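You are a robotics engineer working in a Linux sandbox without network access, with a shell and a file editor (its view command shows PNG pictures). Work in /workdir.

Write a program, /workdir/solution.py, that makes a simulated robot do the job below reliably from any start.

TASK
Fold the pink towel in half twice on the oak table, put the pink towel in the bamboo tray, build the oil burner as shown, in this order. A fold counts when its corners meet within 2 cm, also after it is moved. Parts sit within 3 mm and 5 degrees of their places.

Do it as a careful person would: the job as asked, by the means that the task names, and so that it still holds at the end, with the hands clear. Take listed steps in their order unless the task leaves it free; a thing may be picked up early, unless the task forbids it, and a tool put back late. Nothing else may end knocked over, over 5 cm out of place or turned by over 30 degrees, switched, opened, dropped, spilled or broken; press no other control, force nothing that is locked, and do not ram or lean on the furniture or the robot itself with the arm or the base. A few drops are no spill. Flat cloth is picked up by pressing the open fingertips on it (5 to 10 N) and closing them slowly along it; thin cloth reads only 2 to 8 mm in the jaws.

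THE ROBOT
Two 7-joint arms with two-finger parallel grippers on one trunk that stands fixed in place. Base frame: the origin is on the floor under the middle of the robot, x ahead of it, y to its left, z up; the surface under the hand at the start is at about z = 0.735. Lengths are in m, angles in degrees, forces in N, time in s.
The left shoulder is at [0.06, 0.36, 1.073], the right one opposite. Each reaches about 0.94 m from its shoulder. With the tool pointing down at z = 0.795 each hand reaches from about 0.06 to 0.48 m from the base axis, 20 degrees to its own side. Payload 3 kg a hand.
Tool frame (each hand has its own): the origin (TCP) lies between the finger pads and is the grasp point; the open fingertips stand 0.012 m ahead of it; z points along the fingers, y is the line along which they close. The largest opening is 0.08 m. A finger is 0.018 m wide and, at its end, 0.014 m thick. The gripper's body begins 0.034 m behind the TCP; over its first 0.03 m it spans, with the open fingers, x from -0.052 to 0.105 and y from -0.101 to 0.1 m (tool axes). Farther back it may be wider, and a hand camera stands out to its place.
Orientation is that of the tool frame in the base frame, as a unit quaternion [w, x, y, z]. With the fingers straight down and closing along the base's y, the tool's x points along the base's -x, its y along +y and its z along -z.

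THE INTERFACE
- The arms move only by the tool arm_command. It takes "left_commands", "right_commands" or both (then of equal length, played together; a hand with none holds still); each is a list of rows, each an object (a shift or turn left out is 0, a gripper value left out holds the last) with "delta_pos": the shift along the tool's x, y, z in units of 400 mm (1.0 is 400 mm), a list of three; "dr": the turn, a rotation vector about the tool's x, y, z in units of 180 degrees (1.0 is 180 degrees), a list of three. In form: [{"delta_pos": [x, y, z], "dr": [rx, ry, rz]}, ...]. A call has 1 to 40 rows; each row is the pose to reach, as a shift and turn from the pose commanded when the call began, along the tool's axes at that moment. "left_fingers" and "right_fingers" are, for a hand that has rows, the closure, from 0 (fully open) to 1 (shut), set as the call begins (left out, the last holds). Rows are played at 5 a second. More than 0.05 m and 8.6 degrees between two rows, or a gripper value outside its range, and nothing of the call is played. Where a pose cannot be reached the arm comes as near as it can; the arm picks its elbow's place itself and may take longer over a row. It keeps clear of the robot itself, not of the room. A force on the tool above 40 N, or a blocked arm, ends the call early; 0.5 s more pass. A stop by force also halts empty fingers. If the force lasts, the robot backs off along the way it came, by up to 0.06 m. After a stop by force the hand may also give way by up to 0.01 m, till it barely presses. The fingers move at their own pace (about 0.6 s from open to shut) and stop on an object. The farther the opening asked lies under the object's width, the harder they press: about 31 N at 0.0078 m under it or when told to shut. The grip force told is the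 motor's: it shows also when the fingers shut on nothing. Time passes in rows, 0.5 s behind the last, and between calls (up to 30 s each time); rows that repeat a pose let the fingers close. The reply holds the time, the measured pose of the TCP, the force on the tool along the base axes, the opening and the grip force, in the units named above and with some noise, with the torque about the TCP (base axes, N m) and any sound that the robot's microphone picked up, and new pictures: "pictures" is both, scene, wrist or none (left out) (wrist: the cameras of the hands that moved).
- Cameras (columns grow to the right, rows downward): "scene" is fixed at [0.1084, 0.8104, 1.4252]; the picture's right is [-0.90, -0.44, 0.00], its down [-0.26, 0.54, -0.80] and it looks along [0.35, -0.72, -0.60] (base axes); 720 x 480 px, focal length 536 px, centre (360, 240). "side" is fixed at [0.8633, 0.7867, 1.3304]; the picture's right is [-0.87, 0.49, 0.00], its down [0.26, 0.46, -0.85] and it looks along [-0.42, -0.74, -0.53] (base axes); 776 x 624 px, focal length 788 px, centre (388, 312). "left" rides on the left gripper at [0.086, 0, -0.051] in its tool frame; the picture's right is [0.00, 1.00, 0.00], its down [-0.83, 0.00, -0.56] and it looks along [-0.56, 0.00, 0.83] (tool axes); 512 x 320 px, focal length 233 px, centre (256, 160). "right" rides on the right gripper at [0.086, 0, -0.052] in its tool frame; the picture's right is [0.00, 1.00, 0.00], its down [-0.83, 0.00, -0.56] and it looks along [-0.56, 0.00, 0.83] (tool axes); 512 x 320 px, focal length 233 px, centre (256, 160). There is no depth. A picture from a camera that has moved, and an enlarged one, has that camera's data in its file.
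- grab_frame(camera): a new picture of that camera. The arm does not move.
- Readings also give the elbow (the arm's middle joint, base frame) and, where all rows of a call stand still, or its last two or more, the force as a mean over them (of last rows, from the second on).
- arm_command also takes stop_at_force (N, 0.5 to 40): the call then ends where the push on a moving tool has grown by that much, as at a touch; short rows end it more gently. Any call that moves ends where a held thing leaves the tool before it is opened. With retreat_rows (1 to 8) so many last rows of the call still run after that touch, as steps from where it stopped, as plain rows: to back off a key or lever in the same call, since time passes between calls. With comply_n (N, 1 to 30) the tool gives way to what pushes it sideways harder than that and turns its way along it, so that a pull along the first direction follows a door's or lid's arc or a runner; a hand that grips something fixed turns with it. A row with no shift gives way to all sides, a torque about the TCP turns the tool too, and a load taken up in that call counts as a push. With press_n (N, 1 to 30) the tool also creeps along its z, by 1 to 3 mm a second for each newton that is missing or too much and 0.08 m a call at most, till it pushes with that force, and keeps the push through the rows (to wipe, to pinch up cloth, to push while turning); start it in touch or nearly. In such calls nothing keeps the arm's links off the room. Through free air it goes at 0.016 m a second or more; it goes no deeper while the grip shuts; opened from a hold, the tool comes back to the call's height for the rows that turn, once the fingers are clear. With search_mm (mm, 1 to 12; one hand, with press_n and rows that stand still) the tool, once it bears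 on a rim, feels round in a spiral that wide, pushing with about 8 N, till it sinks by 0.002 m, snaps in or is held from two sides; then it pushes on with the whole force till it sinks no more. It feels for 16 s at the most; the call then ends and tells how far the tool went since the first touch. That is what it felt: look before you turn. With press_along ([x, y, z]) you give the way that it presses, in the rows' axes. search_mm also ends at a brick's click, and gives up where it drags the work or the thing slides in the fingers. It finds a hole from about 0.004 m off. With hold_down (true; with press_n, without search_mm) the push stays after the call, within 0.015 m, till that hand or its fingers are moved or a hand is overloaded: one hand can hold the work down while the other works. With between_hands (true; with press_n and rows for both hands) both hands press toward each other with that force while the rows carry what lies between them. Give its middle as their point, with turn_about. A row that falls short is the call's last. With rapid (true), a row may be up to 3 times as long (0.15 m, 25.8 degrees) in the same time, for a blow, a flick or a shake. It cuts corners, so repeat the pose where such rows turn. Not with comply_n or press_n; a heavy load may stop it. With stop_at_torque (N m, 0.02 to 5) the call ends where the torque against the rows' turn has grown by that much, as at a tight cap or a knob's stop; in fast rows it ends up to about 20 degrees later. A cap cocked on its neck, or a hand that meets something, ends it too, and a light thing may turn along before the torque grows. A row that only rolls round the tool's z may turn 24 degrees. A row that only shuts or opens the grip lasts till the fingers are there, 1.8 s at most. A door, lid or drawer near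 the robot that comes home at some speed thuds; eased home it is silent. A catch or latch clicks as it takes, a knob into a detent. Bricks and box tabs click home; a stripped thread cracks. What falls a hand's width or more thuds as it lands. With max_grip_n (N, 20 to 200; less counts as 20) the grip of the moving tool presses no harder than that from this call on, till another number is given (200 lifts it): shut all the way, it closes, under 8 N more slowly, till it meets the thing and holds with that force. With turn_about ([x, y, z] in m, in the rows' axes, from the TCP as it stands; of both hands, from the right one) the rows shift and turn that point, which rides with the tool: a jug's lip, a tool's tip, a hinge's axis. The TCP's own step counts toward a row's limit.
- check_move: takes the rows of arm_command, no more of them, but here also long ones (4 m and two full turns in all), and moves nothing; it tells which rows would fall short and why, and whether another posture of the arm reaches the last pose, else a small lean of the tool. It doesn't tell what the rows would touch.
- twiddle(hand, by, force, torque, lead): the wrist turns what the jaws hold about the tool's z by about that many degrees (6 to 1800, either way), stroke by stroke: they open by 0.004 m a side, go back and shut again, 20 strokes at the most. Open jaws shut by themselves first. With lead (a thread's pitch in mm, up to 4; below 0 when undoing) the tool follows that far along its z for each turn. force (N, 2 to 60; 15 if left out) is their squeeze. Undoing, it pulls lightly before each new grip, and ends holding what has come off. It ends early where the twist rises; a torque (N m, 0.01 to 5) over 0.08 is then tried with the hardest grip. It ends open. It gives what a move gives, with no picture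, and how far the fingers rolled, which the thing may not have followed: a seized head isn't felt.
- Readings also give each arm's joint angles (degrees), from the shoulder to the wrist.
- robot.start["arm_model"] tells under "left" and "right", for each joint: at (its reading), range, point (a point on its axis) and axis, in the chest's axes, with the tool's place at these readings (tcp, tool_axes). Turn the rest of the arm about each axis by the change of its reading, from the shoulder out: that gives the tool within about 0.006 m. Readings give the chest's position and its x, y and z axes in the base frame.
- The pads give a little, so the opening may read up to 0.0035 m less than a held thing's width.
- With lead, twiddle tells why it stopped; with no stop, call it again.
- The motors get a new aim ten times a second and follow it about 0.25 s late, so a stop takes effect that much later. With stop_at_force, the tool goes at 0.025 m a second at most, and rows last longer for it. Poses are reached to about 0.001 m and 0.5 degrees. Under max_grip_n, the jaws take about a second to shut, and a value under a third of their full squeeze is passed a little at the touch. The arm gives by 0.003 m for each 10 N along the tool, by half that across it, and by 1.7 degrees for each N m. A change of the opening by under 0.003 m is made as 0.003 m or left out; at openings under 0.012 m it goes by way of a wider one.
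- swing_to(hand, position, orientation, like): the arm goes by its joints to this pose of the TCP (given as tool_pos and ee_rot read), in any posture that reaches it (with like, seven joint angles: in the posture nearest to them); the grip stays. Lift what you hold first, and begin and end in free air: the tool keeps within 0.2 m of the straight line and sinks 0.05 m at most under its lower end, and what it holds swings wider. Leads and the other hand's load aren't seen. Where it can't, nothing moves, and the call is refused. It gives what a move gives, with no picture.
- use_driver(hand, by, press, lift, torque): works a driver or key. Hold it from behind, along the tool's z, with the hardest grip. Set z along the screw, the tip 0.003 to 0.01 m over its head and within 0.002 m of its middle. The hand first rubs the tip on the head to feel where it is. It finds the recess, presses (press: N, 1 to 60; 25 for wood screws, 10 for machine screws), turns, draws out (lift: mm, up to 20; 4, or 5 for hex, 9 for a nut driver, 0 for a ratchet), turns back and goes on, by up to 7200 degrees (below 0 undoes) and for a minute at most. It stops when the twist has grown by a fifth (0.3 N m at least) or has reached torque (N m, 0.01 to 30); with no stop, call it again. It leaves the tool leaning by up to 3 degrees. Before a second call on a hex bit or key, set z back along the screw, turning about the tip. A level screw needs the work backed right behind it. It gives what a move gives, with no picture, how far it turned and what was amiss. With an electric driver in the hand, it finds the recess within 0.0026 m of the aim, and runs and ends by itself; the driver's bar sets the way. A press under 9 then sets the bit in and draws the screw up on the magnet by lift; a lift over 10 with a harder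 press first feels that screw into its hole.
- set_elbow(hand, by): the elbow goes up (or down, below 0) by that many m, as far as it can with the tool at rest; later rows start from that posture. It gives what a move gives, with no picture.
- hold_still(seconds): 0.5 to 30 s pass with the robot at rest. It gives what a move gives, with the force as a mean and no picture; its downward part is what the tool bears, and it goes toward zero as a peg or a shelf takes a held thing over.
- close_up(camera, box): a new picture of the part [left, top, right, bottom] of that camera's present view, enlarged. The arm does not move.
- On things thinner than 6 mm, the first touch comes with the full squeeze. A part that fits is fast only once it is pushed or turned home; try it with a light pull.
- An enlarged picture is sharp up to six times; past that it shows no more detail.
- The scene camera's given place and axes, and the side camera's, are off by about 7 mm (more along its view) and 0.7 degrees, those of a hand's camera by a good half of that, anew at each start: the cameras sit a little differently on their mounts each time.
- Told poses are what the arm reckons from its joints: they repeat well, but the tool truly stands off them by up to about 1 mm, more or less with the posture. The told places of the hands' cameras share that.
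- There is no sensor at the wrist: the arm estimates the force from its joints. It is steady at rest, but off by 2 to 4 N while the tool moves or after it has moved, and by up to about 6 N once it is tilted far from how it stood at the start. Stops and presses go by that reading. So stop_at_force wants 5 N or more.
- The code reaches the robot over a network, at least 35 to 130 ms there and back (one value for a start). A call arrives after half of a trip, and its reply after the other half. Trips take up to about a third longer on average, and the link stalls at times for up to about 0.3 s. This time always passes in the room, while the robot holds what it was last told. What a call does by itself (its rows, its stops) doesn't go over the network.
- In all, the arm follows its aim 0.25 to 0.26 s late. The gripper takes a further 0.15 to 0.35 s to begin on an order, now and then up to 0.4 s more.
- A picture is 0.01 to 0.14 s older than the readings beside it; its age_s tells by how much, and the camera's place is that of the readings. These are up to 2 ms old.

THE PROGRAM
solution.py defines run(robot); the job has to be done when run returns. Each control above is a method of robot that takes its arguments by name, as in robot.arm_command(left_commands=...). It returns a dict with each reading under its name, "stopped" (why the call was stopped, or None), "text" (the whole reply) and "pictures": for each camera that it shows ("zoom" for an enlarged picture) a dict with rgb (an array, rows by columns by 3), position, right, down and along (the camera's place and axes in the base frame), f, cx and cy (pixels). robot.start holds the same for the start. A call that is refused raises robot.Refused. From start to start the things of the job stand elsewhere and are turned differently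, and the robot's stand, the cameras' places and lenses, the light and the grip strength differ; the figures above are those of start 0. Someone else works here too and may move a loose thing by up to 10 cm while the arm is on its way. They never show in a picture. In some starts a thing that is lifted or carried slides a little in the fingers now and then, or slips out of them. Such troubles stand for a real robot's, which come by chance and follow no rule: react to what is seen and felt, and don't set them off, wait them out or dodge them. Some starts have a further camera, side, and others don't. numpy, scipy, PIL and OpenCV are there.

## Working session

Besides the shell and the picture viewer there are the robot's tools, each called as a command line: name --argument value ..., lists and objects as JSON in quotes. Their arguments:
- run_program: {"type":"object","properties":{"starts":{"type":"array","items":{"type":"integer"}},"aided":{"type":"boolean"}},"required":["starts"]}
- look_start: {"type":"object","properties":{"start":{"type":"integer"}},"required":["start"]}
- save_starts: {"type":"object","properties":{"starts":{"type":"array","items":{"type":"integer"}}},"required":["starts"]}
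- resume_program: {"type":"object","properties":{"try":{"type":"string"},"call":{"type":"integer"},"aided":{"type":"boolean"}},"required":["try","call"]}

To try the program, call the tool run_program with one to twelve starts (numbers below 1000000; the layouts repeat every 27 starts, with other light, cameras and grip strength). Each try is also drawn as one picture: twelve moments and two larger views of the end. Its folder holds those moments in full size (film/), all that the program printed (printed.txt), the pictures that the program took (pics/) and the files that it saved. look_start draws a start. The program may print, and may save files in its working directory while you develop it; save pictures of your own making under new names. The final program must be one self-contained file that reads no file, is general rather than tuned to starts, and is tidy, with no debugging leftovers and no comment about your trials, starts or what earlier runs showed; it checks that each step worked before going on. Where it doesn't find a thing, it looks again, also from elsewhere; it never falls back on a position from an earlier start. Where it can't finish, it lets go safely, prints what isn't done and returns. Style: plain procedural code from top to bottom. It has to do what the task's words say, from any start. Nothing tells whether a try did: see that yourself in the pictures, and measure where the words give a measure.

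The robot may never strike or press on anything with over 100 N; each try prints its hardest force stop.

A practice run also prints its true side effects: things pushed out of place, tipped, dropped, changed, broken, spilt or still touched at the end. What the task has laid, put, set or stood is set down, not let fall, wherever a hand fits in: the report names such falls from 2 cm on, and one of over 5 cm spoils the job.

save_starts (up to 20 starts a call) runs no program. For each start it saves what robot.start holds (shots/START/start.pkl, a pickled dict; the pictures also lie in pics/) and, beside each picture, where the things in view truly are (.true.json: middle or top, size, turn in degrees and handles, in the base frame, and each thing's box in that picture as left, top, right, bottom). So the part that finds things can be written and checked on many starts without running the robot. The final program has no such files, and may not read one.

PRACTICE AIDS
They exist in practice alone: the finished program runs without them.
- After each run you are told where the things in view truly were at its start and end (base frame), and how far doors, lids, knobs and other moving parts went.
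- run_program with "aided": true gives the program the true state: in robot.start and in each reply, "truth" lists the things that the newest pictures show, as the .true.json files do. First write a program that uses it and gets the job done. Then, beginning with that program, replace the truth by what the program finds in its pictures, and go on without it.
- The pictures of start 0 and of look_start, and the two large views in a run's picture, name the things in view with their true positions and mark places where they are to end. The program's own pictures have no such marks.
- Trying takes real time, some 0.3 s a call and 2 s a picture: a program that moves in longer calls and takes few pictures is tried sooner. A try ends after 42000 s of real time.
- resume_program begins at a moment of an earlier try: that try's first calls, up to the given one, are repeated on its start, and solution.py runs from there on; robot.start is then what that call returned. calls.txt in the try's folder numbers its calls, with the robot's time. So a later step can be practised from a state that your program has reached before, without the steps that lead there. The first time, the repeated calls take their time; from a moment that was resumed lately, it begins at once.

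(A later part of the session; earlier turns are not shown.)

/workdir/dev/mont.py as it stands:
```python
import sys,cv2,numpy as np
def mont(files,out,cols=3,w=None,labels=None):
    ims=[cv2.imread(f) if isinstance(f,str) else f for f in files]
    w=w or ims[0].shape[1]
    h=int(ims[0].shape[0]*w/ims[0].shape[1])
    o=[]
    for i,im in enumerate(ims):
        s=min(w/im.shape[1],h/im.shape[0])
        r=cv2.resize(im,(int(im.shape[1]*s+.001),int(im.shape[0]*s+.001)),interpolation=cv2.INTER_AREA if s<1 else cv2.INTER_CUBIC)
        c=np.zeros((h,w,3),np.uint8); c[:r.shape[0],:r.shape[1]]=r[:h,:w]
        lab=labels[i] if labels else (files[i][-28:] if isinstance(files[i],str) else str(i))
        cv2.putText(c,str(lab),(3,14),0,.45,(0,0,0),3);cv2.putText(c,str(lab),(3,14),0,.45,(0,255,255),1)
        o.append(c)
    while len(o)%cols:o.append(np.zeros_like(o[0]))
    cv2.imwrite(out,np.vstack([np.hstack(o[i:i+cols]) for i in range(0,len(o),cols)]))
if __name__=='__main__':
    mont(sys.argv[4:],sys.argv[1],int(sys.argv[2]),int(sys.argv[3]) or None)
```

run_program --starts '[122,133,120,130,117,132,114,109,111,125,127,108]' --aided true

```text
start 122: the program ran to its end; ended at 2219 s after 1030 calls; force stops 0; side effects: gt towel is still touched; picture: runs/080_start122/film.png
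truly, at the start (base frame, m): pink towel middle [0.593, 0.058, 0.754], its own corners [[0.547, 0.117, 0.738], [0.511, -0.036, 0.738], [0.724, 0.027, 0.74], [0.595, 0.181, 0.751]], 32% lying open; oak table top [0.635, 0.06, 0.735], turned -90.0 degrees; bamboo tray top [0.495, -0.285, 0.74], turned -90.0 degrees; burner base middle [0.618, 0.281, 0.746], turned -89.0 degrees; unlit tealight middle [0.499, 0.272, 0.747], turned 32.0 degrees; burner chimney middle [0.517, 0.343, 0.773], turned -89.0 degrees; oil dish middle [0.338, 0.194, 0.745], turned 5.0 degrees; geranium oil bottle middle [0.365, 0.315, 0.765], turned 80.0 degrees; geranium oil bottle middle [0.386, 0.573, 0.765], turned -41.0 degrees; burner parts tray middle [0.54, 0.289, 0.739], turned -89.0 degrees; oil burner leaflet middle [0.839, 0.116, 0.868], turned -92.0 degrees; bamboo tray middle [0.495, -0.285, 0.745], turned -90.0 degrees
truly, at the end (base frame, m): pink towel middle [0.4, 0.141, 0.756], its own corners [[0.433, 0.29, 0.855], [0.397, 0.133, 0.738], [0.455, -0.022, 0.746], [0.429, 0.193, 0.746]], 37% lying open; oak table top [0.635, 0.06, 0.735], turned -90.0 degrees; bamboo tray top [0.497, -0.271, 0.74], turned -91.0 degrees; burner base middle [0.618, 0.282, 0.746], turned -89.0 degrees; unlit tealight middle [0.497, 0.322, 0.747], turned 22.0 degrees; burner chimney middle [0.516, 0.44, 0.769], turned -89.0 degrees; oil dish middle [0.436, 0.499, 0.745], turned 145.0 degrees; geranium oil bottle middle [0.397, 0.42, 0.765], turned 80.0 degrees; geranium oil bottle middle [0.386, 0.573, 0.765], turned -41.0 degrees; burner parts tray middle [0.54, 0.291, 0.739], turned -89.0 degrees; bamboo tray middle [0.497, -0.271, 0.745], turned -91.0 degrees; oil burner leaflet middle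 [0.839, 0.116, 0.868], turned -92.0 degrees
truly, parts that move: till cash key slides from 0 (shut) to 2 (open) mm: -0 at the start, -0 to -0 on the way, -0 at the end

start 133: the program ran to its end; ended at 957 s after 484 calls; force stops 1, the hardest at 41 N; side effects: none; picture: runs/080_start133/film.png
truly, at the start (base frame, m): pink towel middle [0.54, -0.001, 0.756], its own corners [[0.539, 0.067, 0.738], [0.424, -0.034, 0.738], [0.636, -0.111, 0.748], [0.597, 0.115, 0.738]], 31% lying open; oak table top [0.585, 0.01, 0.735], turned -90.0 degrees; bamboo tray top [0.445, -0.335, 0.74], turned -90.0 degrees; burner base middle [0.616, 0.345, 0.746], turned -103.0 degrees; unlit tealight middle [0.454, 0.192, 0.743], turned -19.0 degrees; burner chimney middle [0.537, 0.41, 0.773], turned -92.0 degrees; oil dish middle [0.455, 0.403, 0.749], turned -103.0 degrees; geranium oil bottle middle [0.334, 0.38, 0.765], turned 162.0 degrees; geranium oil bottle middle [0.352, 0.451, 0.765], turned 169.0 degrees; burner parts tray middle [0.543, 0.373, 0.739], turned -103.0 degrees; oil burner leaflet middle [0.732, -0.106, 0.868], turned -84.0 degrees; bamboo tray middle [0.445, -0.335, 0.745], turned -90.0 degrees
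truly, at the end (base frame, m): pink towel middle [0.462, -0.322, 0.752], its own corners [[0.534, -0.407, 0.762], [0.537, -0.408, 0.743], [0.547, -0.408, 0.746], [0.548, -0.41, 0.754]], 26% lying open; oak table top [0.585, 0.01, 0.735], turned -90.0 degrees; bamboo tray top [0.445, -0.335, 0.74], turned -90.0 degrees; burner base middle [0.616, 0.346, 0.746], turned -103.0 degrees; unlit tealight middle [0.616, 0.346, 0.755], turned 132.0 degrees; burner chimney middle [0.617, 0.346, 0.781], turned -92.0 degrees; oil dish middle [0.617, 0.346, 0.818], turned -114.0 degrees; geranium oil bottle middle [0.602, 0.287, 0.777], turned 112.0 degrees; geranium oil bottle middle [0.63, 0.404, 0.777], turned -160.0 degrees; face scrub tube middle [0.514, -0.762, 1.125], turned -179.0 degrees; face scrub tube middle [0.512, -0.821, 1.125], turned -178.0 degrees; face scrub tube middle [0.596, -0.823, 1.125], turned 178.0 degrees; burner parts tray middle [0.543, 0.373, 0.739], turned -103.0 degrees; face scrub tube middle [0.426, -0.823, 1.125], turned 178.0 degrees; day cream jar middle [0.299, -0.773, 1.077], turned -179.0 degrees; bamboo tray middle [0.445, -0.335, 0.745], turned -90.0 degrees

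start 120: the program ran to its end; ended at 1563 s after 778 calls; force stops 0; side effects: none; picture: runs/080_start120/film.png
truly, at the start (base frame, m): pink towel middle [0.645, -0.095, 0.754], its own corners [[0.635, -0.026, 0.738], [0.527, -0.135, 0.738], [0.746, -0.19, 0.74], [0.712, 0.035, 0.74]], 35% lying open; oak table top [0.735, -0.04, 0.735], turned -90.0 degrees; bamboo tray top [0.595, -0.385, 0.74], turned -90.0 degrees; burner base middle [0.69, 0.205, 0.746], turned -97.0 degrees; unlit tealight middle [0.692, 0.462, 0.743], turned 35.0 degrees; burner chimney middle [0.598, 0.282, 0.773], turned -97.0 degrees; oil dish middle [0.483, 0.424, 0.745], turned -68.0 degrees; geranium oil bottle middle [0.424, 0.231, 0.765], turned 85.0 degrees; geranium oil bottle middle [0.608, 0.22, 0.769], turned -83.0 degrees; bamboo tray middle [0.595, -0.385, 0.745], turned -90.0 degrees; burner parts tray middle [0.613, 0.225, 0.739], turned -97.0 degrees; oil burner leaflet middle [0.884, -0.159, 0.868], turned -93.0 degrees
truly, at the end (base frame, m): pink towel middle [0.599, -0.382, 0.751], its own corners [[0.701, -0.448, 0.755], [0.696, -0.448, 0.75], [0.689, -0.452, 0.745], [0.688, -0.455, 0.763]], 26% lying open; oak table top [0.735, -0.04, 0.735], turned -90.0 degrees; bamboo tray top [0.595, -0.385, 0.74], turned -90.0 degrees; burner base middle [0.692, 0.204, 0.746], turned -100.0 degrees; unlit tealight middle [0.692, 0.204, 0.755], turned 103.0 degrees; burner chimney middle [0.692, 0.205, 0.781], turned -99.0 degrees; oil dish middle [0.692, 0.205, 0.818], turned -122.0 degrees; geranium oil bottle middle [0.68, 0.145, 0.777], turned 44.0 degrees; geranium oil bottle middle [0.702, 0.262, 0.777], turned -117.0 degrees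; day cream jar middle [0.449, -0.822, 1.077], turned -179.0 degrees; bamboo tray middle [0.595, -0.385, 0.745], turned -90.0 degrees; face scrub tube middle [0.664, -0.812, 1.125], turned -179.0 degrees; day cream jar middle [0.357, -0.824, 1.077], turned -61.0 degrees; face scrub tube middle [0.576, -0.873, 1.125], turned 178.0 degrees; face scrub tube middle [0.747, -0.81, 1.125], turned -179.0 degrees; face scrub tube middle [0.662, -0.871, 1.125], turned -178.0 degrees

start 130: the program ran to its end; ended at 788 s after 424 calls; force stops 2, the hardest at 40 N; side effects: none; picture: runs/080_start130/film.png
truly, at the start (base frame, m): pink towel middle [0.675, -0.143, 0.754], its own corners [[0.661, -0.074, 0.738], [0.558, -0.188, 0.738], [0.779, -0.231, 0.738], [0.744, -0.019, 0.74]], 34% lying open; oak table top [0.785, -0.09, 0.735], turned -90.0 degrees; bamboo tray top [0.645, -0.435, 0.74], turned -90.0 degrees; burner base middle [0.729, 0.193, 0.746], turned -86.0 degrees; unlit tealight middle [0.477, 0.133, 0.743], turned -18.0 degrees; burner chimney middle [0.58, 0.115, 0.773], turned -64.0 degrees; oil dish middle [0.64, 0.442, 0.745], turned 7.0 degrees; geranium oil bottle middle [0.656, 0.141, 0.769], turned 72.0 degrees; geranium oil bottle middle [0.589, 0.364, 0.765], turned 4.0 degrees; burner parts tray middle [0.651, 0.198, 0.739], turned -86.0 degrees; bamboo tray middle [0.645, -0.435, 0.745], turned -90.0 degrees; oil burner leaflet middle [0.999, -0.195, 0.868], turned -85.0 degrees
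truly, at the end (base frame, m): pink towel middle [0.658, -0.438, 0.753], its own corners [[0.74, -0.51, 0.77], [0.752, -0.512, 0.744], [0.755, -0.509, 0.754], [0.754, -0.502, 0.763]], 25% lying open; oak table top [0.785, -0.09, 0.735], turned -90.0 degrees; bamboo tray top [0.645, -0.435, 0.74], turned -90.0 degrees; burner base middle [0.73, 0.194, 0.746], turned -86.0 degrees; unlit tealight middle [0.73, 0.194, 0.755], turned -19.0 degrees; burner chimney middle [0.73, 0.195, 0.781], turned -65.0 degrees; oil dish middle [0.73, 0.195, 0.818], turned -43.0 degrees; geranium oil bottle middle [0.734, 0.134, 0.777], turned 22.0 degrees; geranium oil bottle middle [0.725, 0.254, 0.777], turned -26.0 degrees; bamboo tray middle [0.645, -0.435, 0.745], turned -90.0 degrees; till cash drawer middle [0.24, 0.685, 0.956], slid to 0.0 (shut 0.0, open 0.3); day cream jar middle [0.499, -0.872, 1.077], turned -179.0 degrees; day cream jar middle [0.407, -0.874, 1.077], turned -61.0 degrees; face scrub tube middle [0.714, -0.862, 1.125], turned -179.0 degrees
truly, parts that move: till cash drawer slides from 0 (shut) to 300 (open) mm: 0 at the start, 0 to 0 on the way, 0 at the end

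start 117: the program ran to its end; ended at 627 s after 334 calls; force stops 2, the hardest at 47 N; side effects: none; picture: runs/080_start117/film.png
truly, at the start (base frame, m): pink towel middle [0.551, -0.072, 0.755], its own corners [[0.557, -0.003, 0.738], [0.43, -0.088, 0.738], [0.632, -0.184, 0.74], [0.612, 0.028, 0.738]], 32% lying open; oak table top [0.635, -0.09, 0.735], turned -90.0 degrees; bamboo tray top [0.495, -0.435, 0.74], turned -90.0 degrees; burner base middle [0.639, 0.158, 0.746], turned -91.0 degrees; unlit tealight middle [0.477, 0.103, 0.747], turned -171.0 degrees; burner chimney middle [0.54, 0.225, 0.773], turned -91.0 degrees; oil dish middle [0.407, 0.398, 0.745], turned -107.0 degrees; geranium oil bottle middle [0.376, 0.122, 0.765], turned -135.0 degrees; geranium oil bottle middle [0.47, 0.206, 0.769], turned -174.0 degrees; burner parts tray middle [0.561, 0.17, 0.739], turned -91.0 degrees; bamboo tray middle [0.495, -0.435, 0.745], turned -90.0 degrees; oil burner leaflet middle [0.844, -0.188, 0.868], turned -93.0 degrees
truly, at the end (base frame, m): pink towel middle [0.507, -0.423, 0.752], its own corners [[0.587, -0.508, 0.762], [0.581, -0.503, 0.743], [0.594, -0.502, 0.749], [0.599, -0.507, 0.757]], 26% lying open; oak table top [0.635, -0.09, 0.735], turned -90.0 degrees; bamboo tray top [0.495, -0.435, 0.74], turned -90.0 degrees; burner base middle [0.638, 0.157, 0.746], turned -91.0 degrees; unlit tealight middle [0.638, 0.157, 0.755], turned -161.0 degrees; burner chimney middle [0.638, 0.157, 0.781], turned -92.0 degrees; oil dish middle [0.637, 0.158, 0.818], turned -177.0 degrees; geranium oil bottle middle [0.639, 0.217, 0.777], turned -166.0 degrees; geranium oil bottle middle [0.636, 0.096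, 0.777], turned 156.0 degrees; till cash key middle [0.209, 0.637, 1.074], slid to -0.0 (shut 0.0, open 0.002); bamboo tray middle [0.495, -0.435, 0.745], turned -90.0 degrees; till void key middle [0.209, 0.706, 1.096], slid to -0.0 (shut 0.0, open 0.002); face scrub tube middle [0.564, -0.862, 1.125], turned -179.0 degrees; face scrub tube middle [0.647, -0.86, 1.125], turned -179.0 degrees; face scrub tube middle [0.726, -0.86, 1.125], turned 179.0 degrees
truly, parts that move: till cash key slides from 0 (shut) to 2 (open) mm: -0 at the start, -0 to -0 on the way, -0 at the end; till void key slides from 0 (shut) to 2 (open) mm: -0 at the start, -0 to -0 on the way, -0 at the end

start 132: the program ran to its end; ended at 2265 s after 1065 calls; force stops 1, the hardest at 40 N; side effects: none; picture: runs/080_start132/film.png
truly, at the start (base frame, m): pink towel middle [0.572, -0.109, 0.755], its own corners [[0.552, -0.04, 0.738], [0.464, -0.167, 0.738], [0.681, -0.201, 0.757], [0.612, 0.022, 0.738]], 32% lying open; oak table top [0.585, -0.09, 0.735], turned -90.0 degrees; bamboo tray top [0.445, -0.435, 0.74], turned -90.0 degrees; burner base middle [0.513, 0.245, 0.746], turned -90.0 degrees; unlit tealight middle [0.421, 0.331, 0.747], turned -151.0 degrees; burner chimney middle [0.265, 0.31, 0.769], turned 115.0 degrees; oil dish middle [0.368, 0.424, 0.745], turned 72.0 degrees; geranium oil bottle middle [0.267, 0.239, 0.765], turned -2.0 degrees; geranium oil bottle middle [0.568, 0.113, 0.765], turned 105.0 degrees; oil burner leaflet middle [0.751, -0.039, 0.868], turned -83.0 degrees; burner parts tray middle [0.435, 0.255, 0.739], turned -90.0 degrees; succulent middle [0.908, 0.45, 0.824], turned -90.0 degrees; bamboo tray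 middle [0.445, -0.435, 0.745], turned -90.0 degrees
truly, at the end (base frame, m): pink towel middle [0.514, -0.089, 0.742], its own corners [[0.352, 0.071, 0.738], [0.464, -0.309, 0.738], [0.557, -0.263, 0.745], [0.496, 0.109, 0.743]], 68% lying open; oak table top [0.585, -0.09, 0.735], turned -90.0 degrees; bamboo tray top [0.445, -0.435, 0.74], turned -90.0 degrees; burner base middle [0.513, 0.245, 0.746], turned -90.0 degrees; unlit tealight middle [0.421, 0.331, 0.747], turned -151.0 degrees; burner chimney middle [0.265, 0.31, 0.769], turned 115.0 degrees; oil dish middle [0.368, 0.424, 0.745], turned 72.0 degrees; geranium oil bottle middle [0.467, 0.412, 0.765], turned 8.0 degrees; geranium oil bottle middle [0.606, 0.272, 0.765], turned 124.0 degrees; oil burner leaflet middle [0.776, -0.041, 0.868], turned -84.0 degrees; till cash key middle [0.159, 0.637, 1.074], slid to -0.0 (shut 0.0, open 0.002); burner parts tray middle [0.435, 0.255, 0.739], turned -90.0 degrees
truly, parts that move: till cash key slides from 0 (shut) to 2 (open) mm: -0 at the start, -0 to -0 on the way, -0 at the end

start 114: the program ran to its end; ended at 564 s after 312 calls; force stops 1, the hardest at 40 N; side effects: none; picture: runs/080_start114/film.png
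truly, at the start (base frame, m): pink towel middle [0.595, -0.125, 0.754], its own corners [[0.572, -0.054, 0.738], [0.486, -0.184, 0.738], [0.714, -0.206, 0.738], [0.634, 0.004, 0.738]], 33% lying open; oak table top [0.685, -0.09, 0.735], turned -90.0 degrees; bamboo tray top [0.545, -0.435, 0.74], turned -90.0 degrees; burner base middle [0.668, 0.208, 0.746], turned -69.0 degrees; unlit tealight middle [0.445, 0.474, 0.743], turned -9.0 degrees; burner chimney middle [0.56, 0.435, 0.769], turned 165.0 degrees; oil dish middle [0.372, 0.291, 0.745], turned -23.0 degrees; geranium oil bottle middle [0.581, 0.1, 0.769], turned 156.0 degrees; geranium oil bottle middle [0.388, 0.116, 0.765], turned 4.0 degrees; burner parts tray middle [0.592, 0.189, 0.739], turned -69.0 degrees; bamboo tray middle [0.545, -0.435, 0.745], turned -90.0 degrees; oil burner leaflet middle [0.893, -0.097, 0.868], turned -97.0 degrees
truly, at the end (base frame, m): pink towel middle [0.556, -0.422, 0.752], its own corners [[0.629, -0.51, 0.766], [0.628, -0.505, 0.743], [0.637, -0.506, 0.748], [0.644, -0.511, 0.753]], 27% lying open; oak table top [0.685, -0.09, 0.735], turned -90.0 degrees; bamboo tray top [0.545, -0.435, 0.74], turned -90.0 degrees; burner base middle [0.67, 0.209, 0.746], turned -71.0 degrees; unlit tealight middle [0.67, 0.209, 0.755], turned -22.0 degrees; burner chimney middle [0.67, 0.209, 0.781], turned 164.0 degrees; oil dish middle [0.669, 0.21, 0.818], turned -46.0 degrees; geranium oil bottle middle [0.689, 0.152, 0.777], turned 142.0 degrees; geranium oil bottle middle [0.651, 0.265, 0.777], turned 5.0 degrees; bamboo tray middle [0.545, -0.435, 0.745], turned -90.0 degrees
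truly, parts that move: foot soak pump slides from 0 (shut) to 13 (open) mm: -0 at the start, -0 to -0 on the way, -0 at the end; till cash drawer slides from 0 (shut) to 300 (open) mm: 0 at the start, 0 to 0 on the way, 0 at the end

start 109: the program ran to its end; ended at 523 s after 298 calls; force stops 0; side effects: none; picture: runs/080_start109/film.png
truly, at the start (base frame, m): pink towel middle [0.536, 0.004, 0.754], its own corners [[0.547, 0.069, 0.738], [0.411, -0.007, 0.738], [0.619, -0.118, 0.739], [0.653, 0.107, 0.739]], 34% lying open; oak table top [0.585, 0.01, 0.735], turned -90.0 degrees; bamboo tray top [0.445, -0.335, 0.74], turned -90.0 degrees; burner base middle [0.513, 0.345, 0.746], turned -90.0 degrees; unlit tealight middle [0.645, 0.399, 0.743], turned 32.0 degrees; burner chimney middle [0.366, 0.42, 0.773], turned 127.0 degrees; oil dish middle [0.405, 0.155, 0.745], turned 31.0 degrees; geranium oil bottle middle [0.413, 0.292, 0.769], turned 34.0 degrees; geranium oil bottle middle [0.333, 0.206, 0.765], turned -178.0 degrees; oil burner leaflet middle [0.785, 0.061, 0.868], turned -81.0 degrees; burner parts tray middle [0.435, 0.355, 0.739], turned -90.0 degrees
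truly, at the end (base frame, m): pink towel middle [0.46, -0.321, 0.753], its own corners [[0.53, -0.407, 0.767], [0.537, -0.405, 0.743], [0.541, -0.41, 0.748], [0.543, -0.409, 0.761]], 26% lying open; oak table top [0.585, 0.01, 0.735], turned -90.0 degrees; bamboo tray top [0.445, -0.335, 0.74], turned -90.0 degrees; burner base middle [0.513, 0.347, 0.746], turned -90.0 degrees; unlit tealight middle [0.514, 0.347, 0.755], turned 51.0 degrees; burner chimney middle [0.514, 0.347, 0.781], turned 127.0 degrees; oil dish middle [0.513, 0.347, 0.818], turned 21.0 degrees; geranium oil bottle middle [0.514, 0.407, 0.777], turned -14.0 degrees; geranium oil bottle middle [0.512, 0.287, 0.777], turned 148.0 degrees; burner parts tray middle [0.435, 0.355, 0.739], turned -90.0 degrees; bamboo tray middle [0.445, -0.335, 0.745], turned -90.0 degrees; rose toner bottle middle [0.534, -0.766, 0.832], turned 142.0 degrees; rose toner bottle middle [0.458, -0.763, 0.832], turned 167.0 degrees; rose toner bottle middle [0.606, -0.767, 0.832], turned 168.0 degrees; rose toner bottle middle [0.679, -0.763, 0.832], turned -171.0 degrees; hand cream tube middle [0.359, -0.757, 0.812], turned -178.0 degrees
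truly, parts that move: till cash key slides from 0 (shut) to 2 (open) mm: -0 at the start, -0 to -0 on the way, -0 at the end

start 111: the program ran to its end; ended at 446 s after 242 calls; force stops 1, the hardest at 41 N; side effects: none; picture: runs/080_start111/film.png
truly, at the start (base frame, m): pink towel middle [0.664, -0.053, 0.754], its own corners [[0.632, 0.008, 0.738], [0.572, -0.136, 0.738], [0.796, -0.106, 0.739], [0.701, 0.097, 0.739]], 34% lying open; oak table top [0.785, -0.04, 0.735], turned -90.0 degrees; bamboo tray top [0.645, -0.385, 0.74], turned -90.0 degrees; burner base middle [0.774, 0.249, 0.746], turned -126.0 degrees; unlit tealight middle [0.62, 0.436, 0.743], turned 129.0 degrees; burner chimney middle [0.631, 0.248, 0.773], turned -55.0 degrees; oil dish middle [0.561, 0.133, 0.746], turned 68.0 degrees; geranium oil bottle middle [0.709, 0.485, 0.765], turned -51.0 degrees; geranium oil bottle middle [0.524, 0.521, 0.765], turned -18.0 degrees; burner parts tray middle [0.708, 0.247, 0.739], turned -99.0 degrees; bamboo tray middle [0.645, -0.385, 0.745], turned -90.0 degrees; oil burner leaflet middle [1.007, -0.116, 0.868], turned -93.0 degrees
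truly, at the end (base frame, m): pink towel middle [0.653, -0.382, 0.752], its own corners [[0.756, -0.444, 0.754], [0.75, -0.45, 0.75], [0.743, -0.454, 0.745], [0.745, -0.458, 0.761]], 27% lying open; oak table top [0.785, -0.04, 0.735], turned -90.0 degrees; bamboo tray top [0.645, -0.385, 0.74], turned -90.0 degrees; burner base middle [0.776, 0.252, 0.746], turned -126.0 degrees; unlit tealight middle [0.776, 0.251, 0.755], turned 89.0 degrees; burner chimney middle [0.777, 0.252, 0.781], turned -55.0 degrees; oil dish middle [0.777, 0.252, 0.818], turned -33.0 degrees; geranium oil bottle middle [0.811, 0.3, 0.777], turned 18.0 degrees; geranium oil bottle middle [0.741, 0.204, 0.777], turned -138.0 degrees; bamboo tray middle [0.645, -0.385, 0.745], turned -90.0 degrees; till cash drawer middle [0.24, 0.735, 0.956], slid to 0.0 (shut 0.0, open 0.3)
truly, parts that move: till cash drawer slides from 0 (shut) to 300 (open) mm: 0 at the start, 0 to 0 on the way, 0 at the end

start 125: the program ran to its end; ended at 550 s after 296 calls; force stops 0; side effects: none; picture: runs/080_start125/film.png
truly, at the start (base frame, m): pink towel middle [0.54, -0.087, 0.754], its own corners [[0.5, -0.027, 0.738], [0.451, -0.173, 0.738], [0.673, -0.125, 0.739], [0.537, 0.053, 0.739]], 34% lying open; oak table top [0.685, -0.09, 0.735], turned -90.0 degrees; bamboo tray top [0.545, -0.435, 0.74], turned -90.0 degrees; burner base middle [0.613, 0.245, 0.746], turned -90.0 degrees; unlit tealight middle [0.519, 0.124, 0.743], turned -59.0 degrees; burner chimney middle [0.448, 0.308, 0.773], turned 38.0 degrees; oil dish middle [0.456, 0.449, 0.745], turned -140.0 degrees; geranium oil bottle middle [0.506, 0.231, 0.769], turned -164.0 degrees; geranium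 oil bottle middle [0.4, 0.044, 0.765], turned 172.0 degrees; burner parts tray middle [0.535, 0.255, 0.739], turned -90.0 degrees; bamboo tray middle [0.545, -0.435, 0.745], turned -90.0 degrees; oil burner leaflet middle [0.853, -0.162, 0.868], turned -98.0 degrees
truly, at the end (base frame, m): pink towel middle [0.553, -0.429, 0.752], its own corners [[0.64, -0.506, 0.765], [0.635, -0.506, 0.743], [0.65, -0.5, 0.749], [0.643, -0.505, 0.759]], 25% lying open; oak table top [0.685, -0.09, 0.735], turned -90.0 degrees; bamboo tray top [0.545, -0.437, 0.74], turned -89.0 degrees; burner base middle [0.611, 0.241, 0.746], turned -90.0 degrees; unlit tealight middle [0.611, 0.241, 0.755], turned -67.0 degrees; burner chimney middle [0.611, 0.241, 0.781], turned 34.0 degrees; oil dish middle [0.612, 0.241, 0.818], turned -139.0 degrees; geranium oil bottle middle [0.612, 0.301, 0.777], turned 166.0 degrees; geranium oil bottle middle [0.611, 0.18, 0.777], turned 122.0 degrees; bamboo tray middle [0.545, -0.437, 0.745], turned -89.0 degrees; burner parts tray middle [0.534, 0.256, 0.739], turned -90.0 degrees; day cream jar middle [0.399, -0.873, 1.077], turned -179.0 degrees

start 127: the program ran to its end; ended at 2251 s after 1056 calls; force stops 1, the hardest at 40 N; side effects: gt towel is still touched; picture: runs/080_start127/film.png
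truly, at the start (base frame, m): pink towel middle [0.52, -0.092, 0.754], its own corners [[0.53, -0.027, 0.738], [0.396, -0.103, 0.738], [0.601, -0.217, 0.739], [0.639, 0.008, 0.739]], 34% lying open; oak table top [0.635, -0.04, 0.735], turned -90.0 degrees; bamboo tray top [0.495, -0.385, 0.74], turned -90.0 degrees; burner base middle [0.62, 0.311, 0.746], turned -100.0 degrees; unlit tealight middle [0.347, 0.127, 0.743], turned 78.0 degrees; burner chimney middle [0.533, 0.393, 0.773], turned -100.0 degrees; oil dish middle [0.321, 0.236, 0.745], turned -32.0 degrees; geranium oil bottle middle [0.349, 0.37, 0.765], turned -32.0 degrees; geranium oil bottle middle [0.467, 0.344, 0.769], turned 41.0 degrees; burner parts tray middle [0.545, 0.335, 0.739], turned -100.0 degrees; oil burner leaflet middle [0.824, 0.012, 0.868], turned -88.0 degrees; bamboo tray middle [0.495, -0.385, 0.745], turned -90.0 degrees
truly, at the end (base frame, m): pink towel middle [0.446, 0.08, 0.755], its own corners [[0.406, 0.202, 0.851], [0.479, 0.066, 0.738], [0.472, -0.126, 0.738], [0.366, 0.134, 0.739]], 41% lying open; oak table top [0.635, -0.04, 0.735], turned -90.0 degrees; bamboo tray top [0.495, -0.385, 0.74], turned -90.0 degrees; burner base middle [0.62, 0.311, 0.746], turned -100.0 degrees; unlit tealight middle [0.716, 0.259, 0.743], turned 67.0 degrees; burner chimney middle [0.533, 0.393, 0.773], turned -100.0 degrees; oil dish middle [0.321, 0.236, 0.745], turned -32.0 degrees; geranium oil bottle middle [0.349, 0.37, 0.765], turned -32.0 degrees; geranium oil bottle middle [0.467, 0.344, 0.769], turned 41.0 degrees; burner parts tray middle [0.545, 0.335, 0.739], turned -100.0 degrees; bamboo tray middle [0.495, -0.385, 0.745], turned -90.0 degrees; oil burner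 leaflet middle [0.824, 0.012, 0.868], turned -88.0 degrees

start 108: the program ran to its end; ended at 2091 s after 1085 calls; force stops 9, the hardest at 71 N; side effects: none; picture: runs/080_start108/film.png
truly, at the start (base frame, m): pink towel middle [0.484, -0.147, 0.753], its own corners [[0.47, -0.075, 0.738], [0.367, -0.191, 0.738], [0.59, -0.236, 0.739], [0.556, -0.022, 0.741]], 35% lying open; oak table top [0.585, -0.09, 0.735], turned -90.0 degrees; bamboo tray top [0.445, -0.435, 0.74], turned -90.0 degrees; burner base middle [0.614, 0.238, 0.746], turned -92.0 degrees; unlit tealight middle [0.39, 0.401, 0.743], turned -6.0 degrees; burner chimney middle [0.358, -0.028, 0.769], turned 52.0 degrees; oil dish middle [0.312, 0.264, 0.745], turned 124.0 degrees; geranium oil bottle middle [0.543, 0.287, 0.769], turned 17.0 degrees; geranium oil bottle middle [0.442, 0.479, 0.765], turned 49.0 degrees; burner parts tray middle [0.536, 0.25, 0.739], turned -92.0 degrees; oil burner leaflet middle [0.792, -0.173, 0.868], turned -92.0 degrees; bamboo tray middle [0.445, -0.435, 0.745], turned -90.0 degrees
truly, at the end (base frame, m): pink towel middle [0.457, -0.431, 0.751], its own corners [[0.551, -0.51, 0.753], [0.547, -0.515, 0.749], [0.539, -0.512, 0.745], [0.533, -0.511, 0.764]], 26% lying open; oak table top [0.585, -0.09, 0.735], turned -90.0 degrees; bamboo tray top [0.445, -0.442, 0.74], turned -92.0 degrees; burner base middle [0.614, 0.238, 0.746], turned -92.0 degrees; unlit tealight middle [0.614, 0.238, 0.755], turned -57.0 degrees; burner chimney middle [0.614, 0.238, 0.781], turned 51.0 degrees; oil dish middle [0.614, 0.238, 0.818], turned 150.0 degrees; geranium oil bottle middle [0.616, 0.297, 0.777], turned -14.0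 degrees; geranium oil bottle middle [0.612, 0.177, 0.777], turned 19.0 degrees; bamboo tray middle [0.445, -0.442, 0.745], turned -92.0 degrees; face scrub tube middle [0.514, -0.862, 1.125], turned -179.0 degrees; face scrub tube middle [0.597, -0.86, 1.125], turned -179.0 degrees; burner parts tray middle [0.536, 0.25, 0.739], turned -92.0 degrees; face scrub tube middle [0.675, -0.861, 1.125], turned 179.0 degrees
truly, parts that move: foot soak pump slides from 0 (shut) to 13 (open) mm: -0 at the start, -0 to -0 on the way, -0 at the end
```

```bash
cd /workdir; python3 dev/tt.py '080_start1[23][27]' 4200 | sed -E 's/<[^>]*> //g; s/@[0-9]+ BEF [^@]*//'
```

```text
== 080_start122 
@69 S.32 BB189 -B229 1r(3) 1l(1) T480 1l(1) T356 
@122 S.77 QP393 1r(4) Ul 
@154 S.34 1l(43) g3.9 
@173 S.25 1l(18) g3.4 1r(34) b10.1 1l(45) T370 1r(18) !MEET@225 m4.3 !MEET@227 m16.3 !MEET@228 m117.2 m2.5 Ul 
@239 S.25 1l(68) g3.9 1r(36) 1l(2) T479 1l(87) b7.0 T416 1r(4) 1l(1) T480 1r(3) T344 
@363 S.85 PP394 T367 
@408 STR L 2,-12 R 1,-9 [419,154 .92] e6.5 D50/14 
@431 PAC 18 z32: 1,-6 7,-12 4,6 [117,16 .60] 
@433 S.27 1r(38) g4.4 1l(1) T480 1l(1) T334 
@484 S.73 -P382 1r(68) g1.8 g0.0 g3.6 1l(1) T471 1l(1) T303 1r(81) b11.7 1l(2) 1r(17) 
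@600 S.26 1l(70) g4.4 
@619 S.24 1l(60) g6.5 
@638 S.19 1l(34) g3.6 1r(70) 
@660 S.29 1l(52) g5.2 1r(43) 1l(19) T467 1r(66) T290 1l(1) 1r(167) b7.0 1l(36) b7.3 1r(3) T480 1l(2) T354 
@823 S.8 -P388 1l(75) g4.4 1r(41) 1l(69) b9.1 1r(105) 1l(34) b8.1 1r(101) 
@916 S.28 1l(19) g4.7 1r(69) !MEET@934 m9.6 Ul 
@943 S.23 1l(26) g8.1 1r(48) 1l(2) b6.5 T479 1l(1) T381 
@1011 S.8 PP392 
END t 2218.5 calls 1030
== 080_start127 at-teal.06/89.9 
@50 S.34 BB255 T311 
@81 S.85 B-359 1l(53) g3.8 1r(23) T479 1r(49) b6.8 !slip@127 T479 1r(3) T480 1l(6) T479 1r(104) b0.0 T420 1l(15) T419 
@245 S.46 1l(52) g4.6 1r(59) b7.2 T458 1r(25) b9.1 T355 
@301 S.39 1l(83) g4.2 1r(56) b8.7 1l(47) b7.6 1r(2) T478 1r(4) T479 1l(43) b6.5 T385 
@417 S.29 1l(46) g3.0 1r(3) T361 1l(2) b6.8 T351 1r(3) T480 1r(2) T351 
@508 S.39 1r(84) g0.0 g3.0 !slip@526 
@532 S.39 1r(66) g4.6 1l(4) T478 1r(2) !F40@583 T479 1l(2) T363 
@616 S.79 PP400 e0.0 m2.6 T363 
@679 STR L 3,-19 R 3,-7 [414,156 .94] e8.0 D59/14 
@700 PAC 22 z23: 3,-5 13,-18 6,-10 [214,159 .95] est30 
@705 S.27 1r(35) g6.1 1l(71) T438 1l(3) T314 1r(2) b6.5 T480 1r(51) T478 1l(7) T480 1r(25) b8.7 T456 
@842 S.41 1r(51) g4.6 1l(1) T479 1r(56) T432 1l(2) T468 1r(40) T479 1l(2) T375 
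@949 S.7 PP398 T370 
@995 STR L -1,-15 R -2,-4 [416,154 .95] 
@997 S.52 1l(82) g3.8 1r(58) 1l(2) T448 
NOTE cap 
END t 2250.6 calls 1056
== 080_start132 
@47 S.32 BB243 b0.0 b1.0 
@80 S.34 1r(73) g7.0 1l(1) b11.3 1r(3) T444 1r(9) b9.8 1l(35) b7.9 1r(2) T456 1l(20) b7.4 T363 
@214 S.46 1l(32) g8.4 1r(56) b7.9 1l(3) 1r(62) b7.7 T479 1r(39) b8.6 T428 1l(16) T423 1r(48) b8.4 T399 1l(43) b7.0 T376 1r(2) 
@380 S.23 1l(18) g6.5 1r(4) 
@401 S.17 1l(40) g12.2 1r(4) b7.9 1l(61) b6.7 1r(87) 
@456 S.22 1l(11) g7.7 1r(60) b6.7 1l(39) b10.8 1r(62) b8.2 T433 1l(2) !F40@534 T472 1r(1) T430 1l(1) T480 
@602 S.39 1l(109) g8.4 1r(60) b8.4 1l(2) 1r(2) T480 1r(49) T445 1l(1) T288 1r(52) b7.4 T478 1r(7) T395 
@750 S.39 1l(41) g0.0 g1.7 g6.7 !slip@780 
@786 S.39 1l(39) g1.0 g2.6 !slip@805 
@811 S.39 1l(40) g4.3 1r(49) b7.4 T439 1r(48) T361 
@864 S.39 1r(54) g2.9 1l(2) T429 1l(1) T335 
@918 S.77 -B401 PB409 b0.0 T371 
@975 S.72 -P412 P-393 1r(34) g4.6 1l(83) b7.2 T388 1r(5) 1l(2) T480 1l(1) T340 
NOTE cap 
END t 2265.1 calls 1065
```

```bash
cd /workdir && cat dev/tt.py; cat dev/p7.py | head -40
```

```text
# tt.py GLOB [maxchars] : very terse towel log
import sys,glob,re
for r in sorted(glob.glob('/workdir/runs/'+sys.argv[1])):
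    o=[]
    for l in open(r+'/log.txt'):
        l=l.strip()
        if m:=re.search(r'@(\d+) t=\S+ spread: open (\S+)',l): o.append(f'\n@{m[1]} S{m[2][1:]}')
        if m:=re.search(r'hem \S+ \S+ \S+ len (\d+) q \S+ \S+ (\S\S)',l): o.append(m[2]+m[1])
        if m:=re.search(r'one (\w) \S+ dir \S+ (true (\d+))?',l): o.append(f'1{m[1]}({m[3]})')
        if m:=re.search(r'(bite|edge|gather) gap (\S+)',l):
            if not 2.5<float(m[2])<6.5 or m[1]=='gather': o.append(m[1][0]+m[2])
        if m:=re.search(r'@(\d+) taut (\d+)',l): o.append(f'T{m[2]}')
        if m:=re.search(r'tips (.*)',l): o.append('<'+m[1].replace('0.','.')+'>')
        if l.startswith('half') and 'None' in l: o.append('half?')
        if m:=re.search(r'@(\d+) (STRIP|PACKET|TRAY|BEFORE) (.*?)( \| at.*)?$',l): o.append(f"{'' if m[2]=='BEFORE' else chr(10)}@{m[1]} {m[2][:3]} {m[3].replace('spread ','')}")
        if m:=re.search(r'box (\S+) fill (\S+)',l): o.append(f'[{m[1]} {m[2][1:]}]')
        if m:=re.search(r'\[@(\d+) (.*)\]',l):
            k='slip' if 'left the tool' in l else 'MEET' if 'meet' in l else 'LIM' if 'reach' in l else 'F40' if 'force on' in l else 'STOP:'+m[2][:40]
            o.append(f'!{k}@{m[1]}')
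        if (m:=re.search(r'MISS (\S+)',l)) and float(m[1])>2: o.append('m'+m[1])
        if l.startswith('ACT'): o.append(l[4:])
        if m:=re.search(r'spot D (\d+) room (\S+)',l): o.append(f'D{m[1]}/{m[2]}')
        if m:=re.search(r'(\w+) seat off (\S+) q (\S+)( true: tilt (\S+) foot (\S+) r (\d+))?',l): o.append(f'{m[1][:4]}:{m[2]}/{m[3][1:]}'+(f'({m[5]},{m[6][2:]},{m[7]})' if m[4] else ''))
        if m:=re.search(r'(pre|at) (\w+) q (\S+) err (\S+)',l): o.append(f'{m[1]}-{m[2][:4]}{m[3][1:]}/{m[4]}')
        if m:=re.search(r'est (\d+) true (\S+)',l): o.append(f'est{m[1]}')
        if m:=re.search(r'bamboo (\S+) (\S+) q (\S+)',l):
            if max(abs(int(x)) for x in m[1].split(','))>5 or float(m[3])<.4: o.append(f'bam{m[1]}/{m[3]}')
        if m:=re.search(r'unwind (\w)',l): o.append('U'+m[1])
        if l.startswith(('END','Not','Trace','NOTE')) or 'Error' in l: o.append('\n'+l)
    o=[x for k,x in enumerate(o) if k==0 or re.sub(r'@\d+','',x)!=re.sub(r'@\d+','',o[k-1])]
    print('==',r.split('/')[-1],' '.join(o)[:int(sys.argv[2]) if len(sys.argv)>2 else 1500])
# statistics of corner offsets through a cycle
import sys,glob,re,numpy as np
C=[]
num=lambda s:[int(x) for x in re.findall(r'-?\d+',s)]
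for r in sorted(sum((glob.glob('/workdir/runs/'+p) for p in sys.argv[1:]),[])):
    c={}
    for l in open(r+'/log.txt'):
        if m:=re.search(r'taut (\d+) gaps (.*)',l): T=m[1]; G=m[2]
        if m:=re.search(r'BEFORE L (.*)',l): c={'r':r.split('start')[1],'b1':num(m[1]),'T':T,'G':G}; C.append(c)
        elif m:=re.search(r'BEFORE (.*)',l): c['b2']=num(m[1])
        if m:=re.search(r'STRIP (.*)',l): c['s']=num(m[1])
        if (m:=re.search(r'spot D (\d+) room (\S+).*gap (\S+)',l)): c['D']=f'D{m[1]}/{m[2]} g{m[3]}'
        if m:=re.search(r'PACKET spread (\d+) z\d+: (.*) \|',l): c.setdefault('p',num(m[2])); c.setdefault('P',m[1])
        if m:=re.search(r'TRAY spread (\d+) z\d+: (.*) \|',l): c.setdefault('t',num(m[2])); c.setdefault('TT',m[1])
f=lambda v,k:' '.join(','.join(map(str,v[i:i+k])) for i in range(0,len(v),k))
if __name__=='__main__':
  for c in C: print(c['r'],'T'+c['T'],c['G'],'b1',f(c['b1'],3),'| s',f(c.get('s',[]),2),*(['|',c['D'],'b2',f(c['b2'],3)[0:],'| P',c.get('P'),f(c.get('p',[]),2)] if 'b2' in c else []))
```

```bash
cd /workdir && python3 dev/tt.py '080_start1[0-3][0134589]' 2600 | sed -E 's/<[^>]*> //g; s/@[0-9]+ BEF [^@]*//; s/(teal|chim|dish|bott):[^ ]* //g'; cat dev/p8.py dev/pk.py
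```

```text
== 080_start108 
@36 S.35 BB259 b8.5 T306 
@65 S.66 PQ385 !F40@83 e0.0 m3.0 T346 
@130 STR L 5,-22 R 6,-8 [413,153 .96] e7.4 D61/14 
@152 PAC 14 z21: 6,-9 10,-10 5,-9 [205,159 .97] est12 b10.7 
@171 TRA 25 z25: 13,-15 14,-19 14,-21 [211,166 .86] 
@174 S.25 1r(43) g4.8 1l(3) !F40@197 T467 1r(1) b7.0 T360 
@230 S.37 1r(47) g8.5 m2.2 
@251 S.23 1r(61) g4.4 
@270 S.21 1r(48) g7.4 
@289 S.23 1r(47) g5.9 m3.7 1l(55) b7.4 1r(16) b8.1 1l(12) 1r(1) T479 1l(5) T479 1r(2) T356 
@414 S.71 PP401 !slip@423 !F40@432 e0.0 m3.0 !F40@446 T359 
@476 STR L -1,-14 R 7,-3 [416,153 .95] e7.4 D59/14 
@499 PAC 18 z26: 5,-5 7,-17 5,-6 [214,156 .93] est19 !F40@509 b8.5 
@520 TRA 19 z24: 4,-6 -3,-19 -3,-3 [211,159 .94] est22 
@527 S.27 1r(36) g6.3 1l(3) T472 1r(1) T354 
@585 S.7 PB403 T357 
@620 S.79 PP403 !slip@631 !F40@638 T373 
@670 STR L 1,-12 R 5,-4 [413,155 .94] e9.6 D60/14 
@692 PAC 15 z22: 1,-4 12,-9 8,-1 [206,159 .95] est15 b7.8 
@710 TRA 29 z22: -28,-6 -15,-15 -23,1 [208,157 .92] est22 
@715 S.25 1r(32) !slip@724 g4.8 1l(2) T343 1r(1) T439 1r(107) T332 
@795 S.46 1r(48) g10.4 m3.7 1l(60) b8.9 1r(5) 1l(3) T479 1r(1) T353 
@887 S.76 PP399 !F40@904 T364 
@929 STR L 2,-7 R -5,-3 [410,153 .96] e8.5 D61/14 
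@952 PAC 16 z22: -5,-2 9,-4 -1,9 [206,156 .94] est15 !F40@961 b8.9 
@973 TRA 18 z19: -3,-8 2,-12 1,6 [213,157 .92] est21 Ur pre-dish.16/62.6 
END t 2090.6 calls 1085
== 080_start109 
@58 S.34 -B255 1r(29) b10.8 1l(3) T480 1r(1) T357 
@112 S.99 PP398 T362 
@161 STR L 5,-15 R 1,-6 [413,153 .95] e7.2 D60/14 
@186 PAC 18 z19: -0,-5 16,-9 5,1 [207,160 .92] est9 b8.4 
@210 TRA 13 z24: -5,-4 -4,-6 -2,7 [207,159 .93] est17 
END t 522.7 calls 298
== 080_start111 at-chim.50/0.7 
@47 S.34 BB256 b6.7 T328 
@76 S.9 PP399 e2.5 !F40@94 T377 
@119 STR L 14,-11 R -1,-6 [417,153 .95] e7.6 D60/14 
@141 PAC 18 z17: 0,-5 13,-13 1,1 [211,157 .95] est19 b9.0 
@158 TRA 18 z16: 4,-7 10,-13 -4,-2 [211,159 .93] est18 
END t 445.7 calls 242
== 080_start114 
@47 S.33 BB257 b6.8 T325 
@76 S.92 PB386 T359 
@110 S.87 PP397 !F40@127 T375 
@158 STR L 1,-12 R -1,-7 [420,153 .94] e7.8 D60/14 
@183 PAC 15 z18: -1,-7 5,-14 3,-5 [209,156 .95] est11 b8.5 
@205 TRA 17 z23: -1,-9 -6,-16 -5,-1 [213,160 .92] est16 !slip@240 at-bott.64/2.5 !STOP:the left tool went since the first touch@305 
END t 563.8 calls 312
== 080_start120 
@58 S.35 B-266 1l(1) 1r(2) T479 1l(1) T360 
@112 S.8 PP400 T370 
@155 STR L -3,-15 R 1,-6 [423,157 .93] e7.3 D44/10 
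@177 PAC 13 z25: -0,-4 6,-5 6,8 [206,153 .95] est17 b9.0 
@196 TRA 19 z19: 2,-11 -3,-16 -4,3 [209,162 .92] est26 
@200 S.27 1r(20) g3.8 1l(4) T479 1r(2) T349 
@255 S.97 PP399 e2.5 T357 
@299 STR L 10,-15 R 1,-2 [424,157 .93] e7.3 D45/14 
@323 PAC 22 z22: -0,-1 21,-8 2,5 [206,157 .93] est43 
@331 S.26 1r(40) g4.4 1l(36) T478 1l(0) b7.1 T376 
@383 S.38 1r(53) g0.0 g0.8 g6.3 1l(53) 1r(4) T444 1l(2) b7.8 T349 
@473 S.34 1l(44) g7.6 1r(3) T479 1r(1) T479 1l(2) b7.6 T479 1r(2) T481 1l(1) T355 
@606 S.71 PP400 !slip@628 e2.5 T369 
@652 STR L -1,-17 R 11,-8 [428,159 .91] e7.3 D49/14 
@674 PAC 16 z23: 9,-7 9,-13 5,-2 [211,155 .96] est16 b8.0 
@692 TRA 15 z18: 4,-7 4,-12 -3,1 [208,161 .94] est14 !STOP:the left tool went since the first touch@759 
END t 1562.9 calls 778
== 080_start125 
@58 S.34 BB268 b7.5 T306 
@88 S.85 PB386 T359 
@122 S.86 PP401 T361 
@171 STR L 1,-17 R 1,-7 [421,154 .94] e8.3 D59/14 
@194 PAC 12 z20: 1,-9 8,-8 10,-7 [205,158 .94] est10 b8.3 
@212 TRA 16 z22: 6,-15 1,-8 0,-5 [206,162 .93] est15 at-bott.53/2.7 
END t 550.3 calls 296
== 080_start130 !F40@37 
@71 S.34 BB258 T304 
@100 S.66 BP412 T382 
@133 S.36 1l(94) g9.7 1r(1) 1l(3) T479 1r(2) T480 1l(3) T350 
@228 S.81 PP401 T358 
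@271 STR L 4,-14 R 3,-2 [418,157 .94] e6.7 D45/14 
@292 PAC 18 z19: 1,-1 18,-3 6,12 [205,157 .94] est16 !F40@301 b7.4 
@307 PAC 18 z23: 4,-5 17,-6 5,6 [202,157 .92] est10 
@322 PAC 18 z25: 3,-5 17,-7 6,3 [200,159 .90] est8 b8.7 
@340 TRA 16 z26: 3,-3 10,-2 2,12 [204,161 .93] est19 
END t 787.7 calls 424
== 080_start133 
@40 S.31 --245 1l(64) 1r(6) T437 1r(4) T435 1l(3) T479 1r(4) T479 1l(1) T479 
@178 S.3 1l(55) g7.8 1r(5) 1l(19) b6.6 T480 1l(4) T478 1r(1) T354 
@277 S.75 PP400 T371 
@329 STR L -6,-18 R 1,-9 [414,153 .95] e12.2 D59/14 
@356 PAC 11 z18: 1,-9 7,-9 10,-3 [207,153 .95] est12 !F40@371 b7.8 
@381 TRA 14 z19: 0,-10 -2,-11 1,3 [208,157 .93] est14 pre-teal.38/13.7 
END t 956.6 calls 484
exec(open('/workdir/dev/off.py').read())
V=[v for v in views(sys.argv[1],'spread','tip')]
S=[v for a,b in zip(sys.argv[2::2],sys.argv[3::2]) for v in V if int(a)<=v['lay']['call']<=int(b)]
mont([bgr(v) for v in S],'tmp/a.png',4,380,[f"{v['name']} {v['hand'][0]} @{v['lay']['call']}" for v in S]); print(len(S))
import pickle,glob,cv2,numpy as np,sys
sys.path.insert(0,'/workdir/dev')
from mont import mont
def load(run):
    out=[]
    for n,v,t,now,lay in pickle.load(open(run+'/pics.pkl','rb')):
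        v=dict(v); v['rgb']=cv2.imdecode(np.frombuffer(v.pop('png'),np.uint8),1); v.update(name=n,truth=t,now=now,lay=lay,run=run); out.append(v)
    return out
if __name__=='__main__':
    # pk.py glob cols width names(comma) [from to]
    V=[v for r in sorted(glob.glob('/workdir/runs/'+sys.argv[1])) for v in load(r) if any(v['name'].startswith(k) for k in sys.argv[4].split(','))]
    if len(sys.argv)>5: V=V[int(sys.argv[5]):int(sys.argv[6])]
    mont([v['rgb'][:,:,::-1].copy() for v in V],'/workdir/tmp/a.png',int(sys.argv[2]),int(sys.argv[3]),labels=[v['run'].split('start')[1]+' '+v['name'] for v in V]); print(len(V))
```

```bash
cd /workdir && python3 dev/p8.py '080_start132' 40 460
```

```text
26
```

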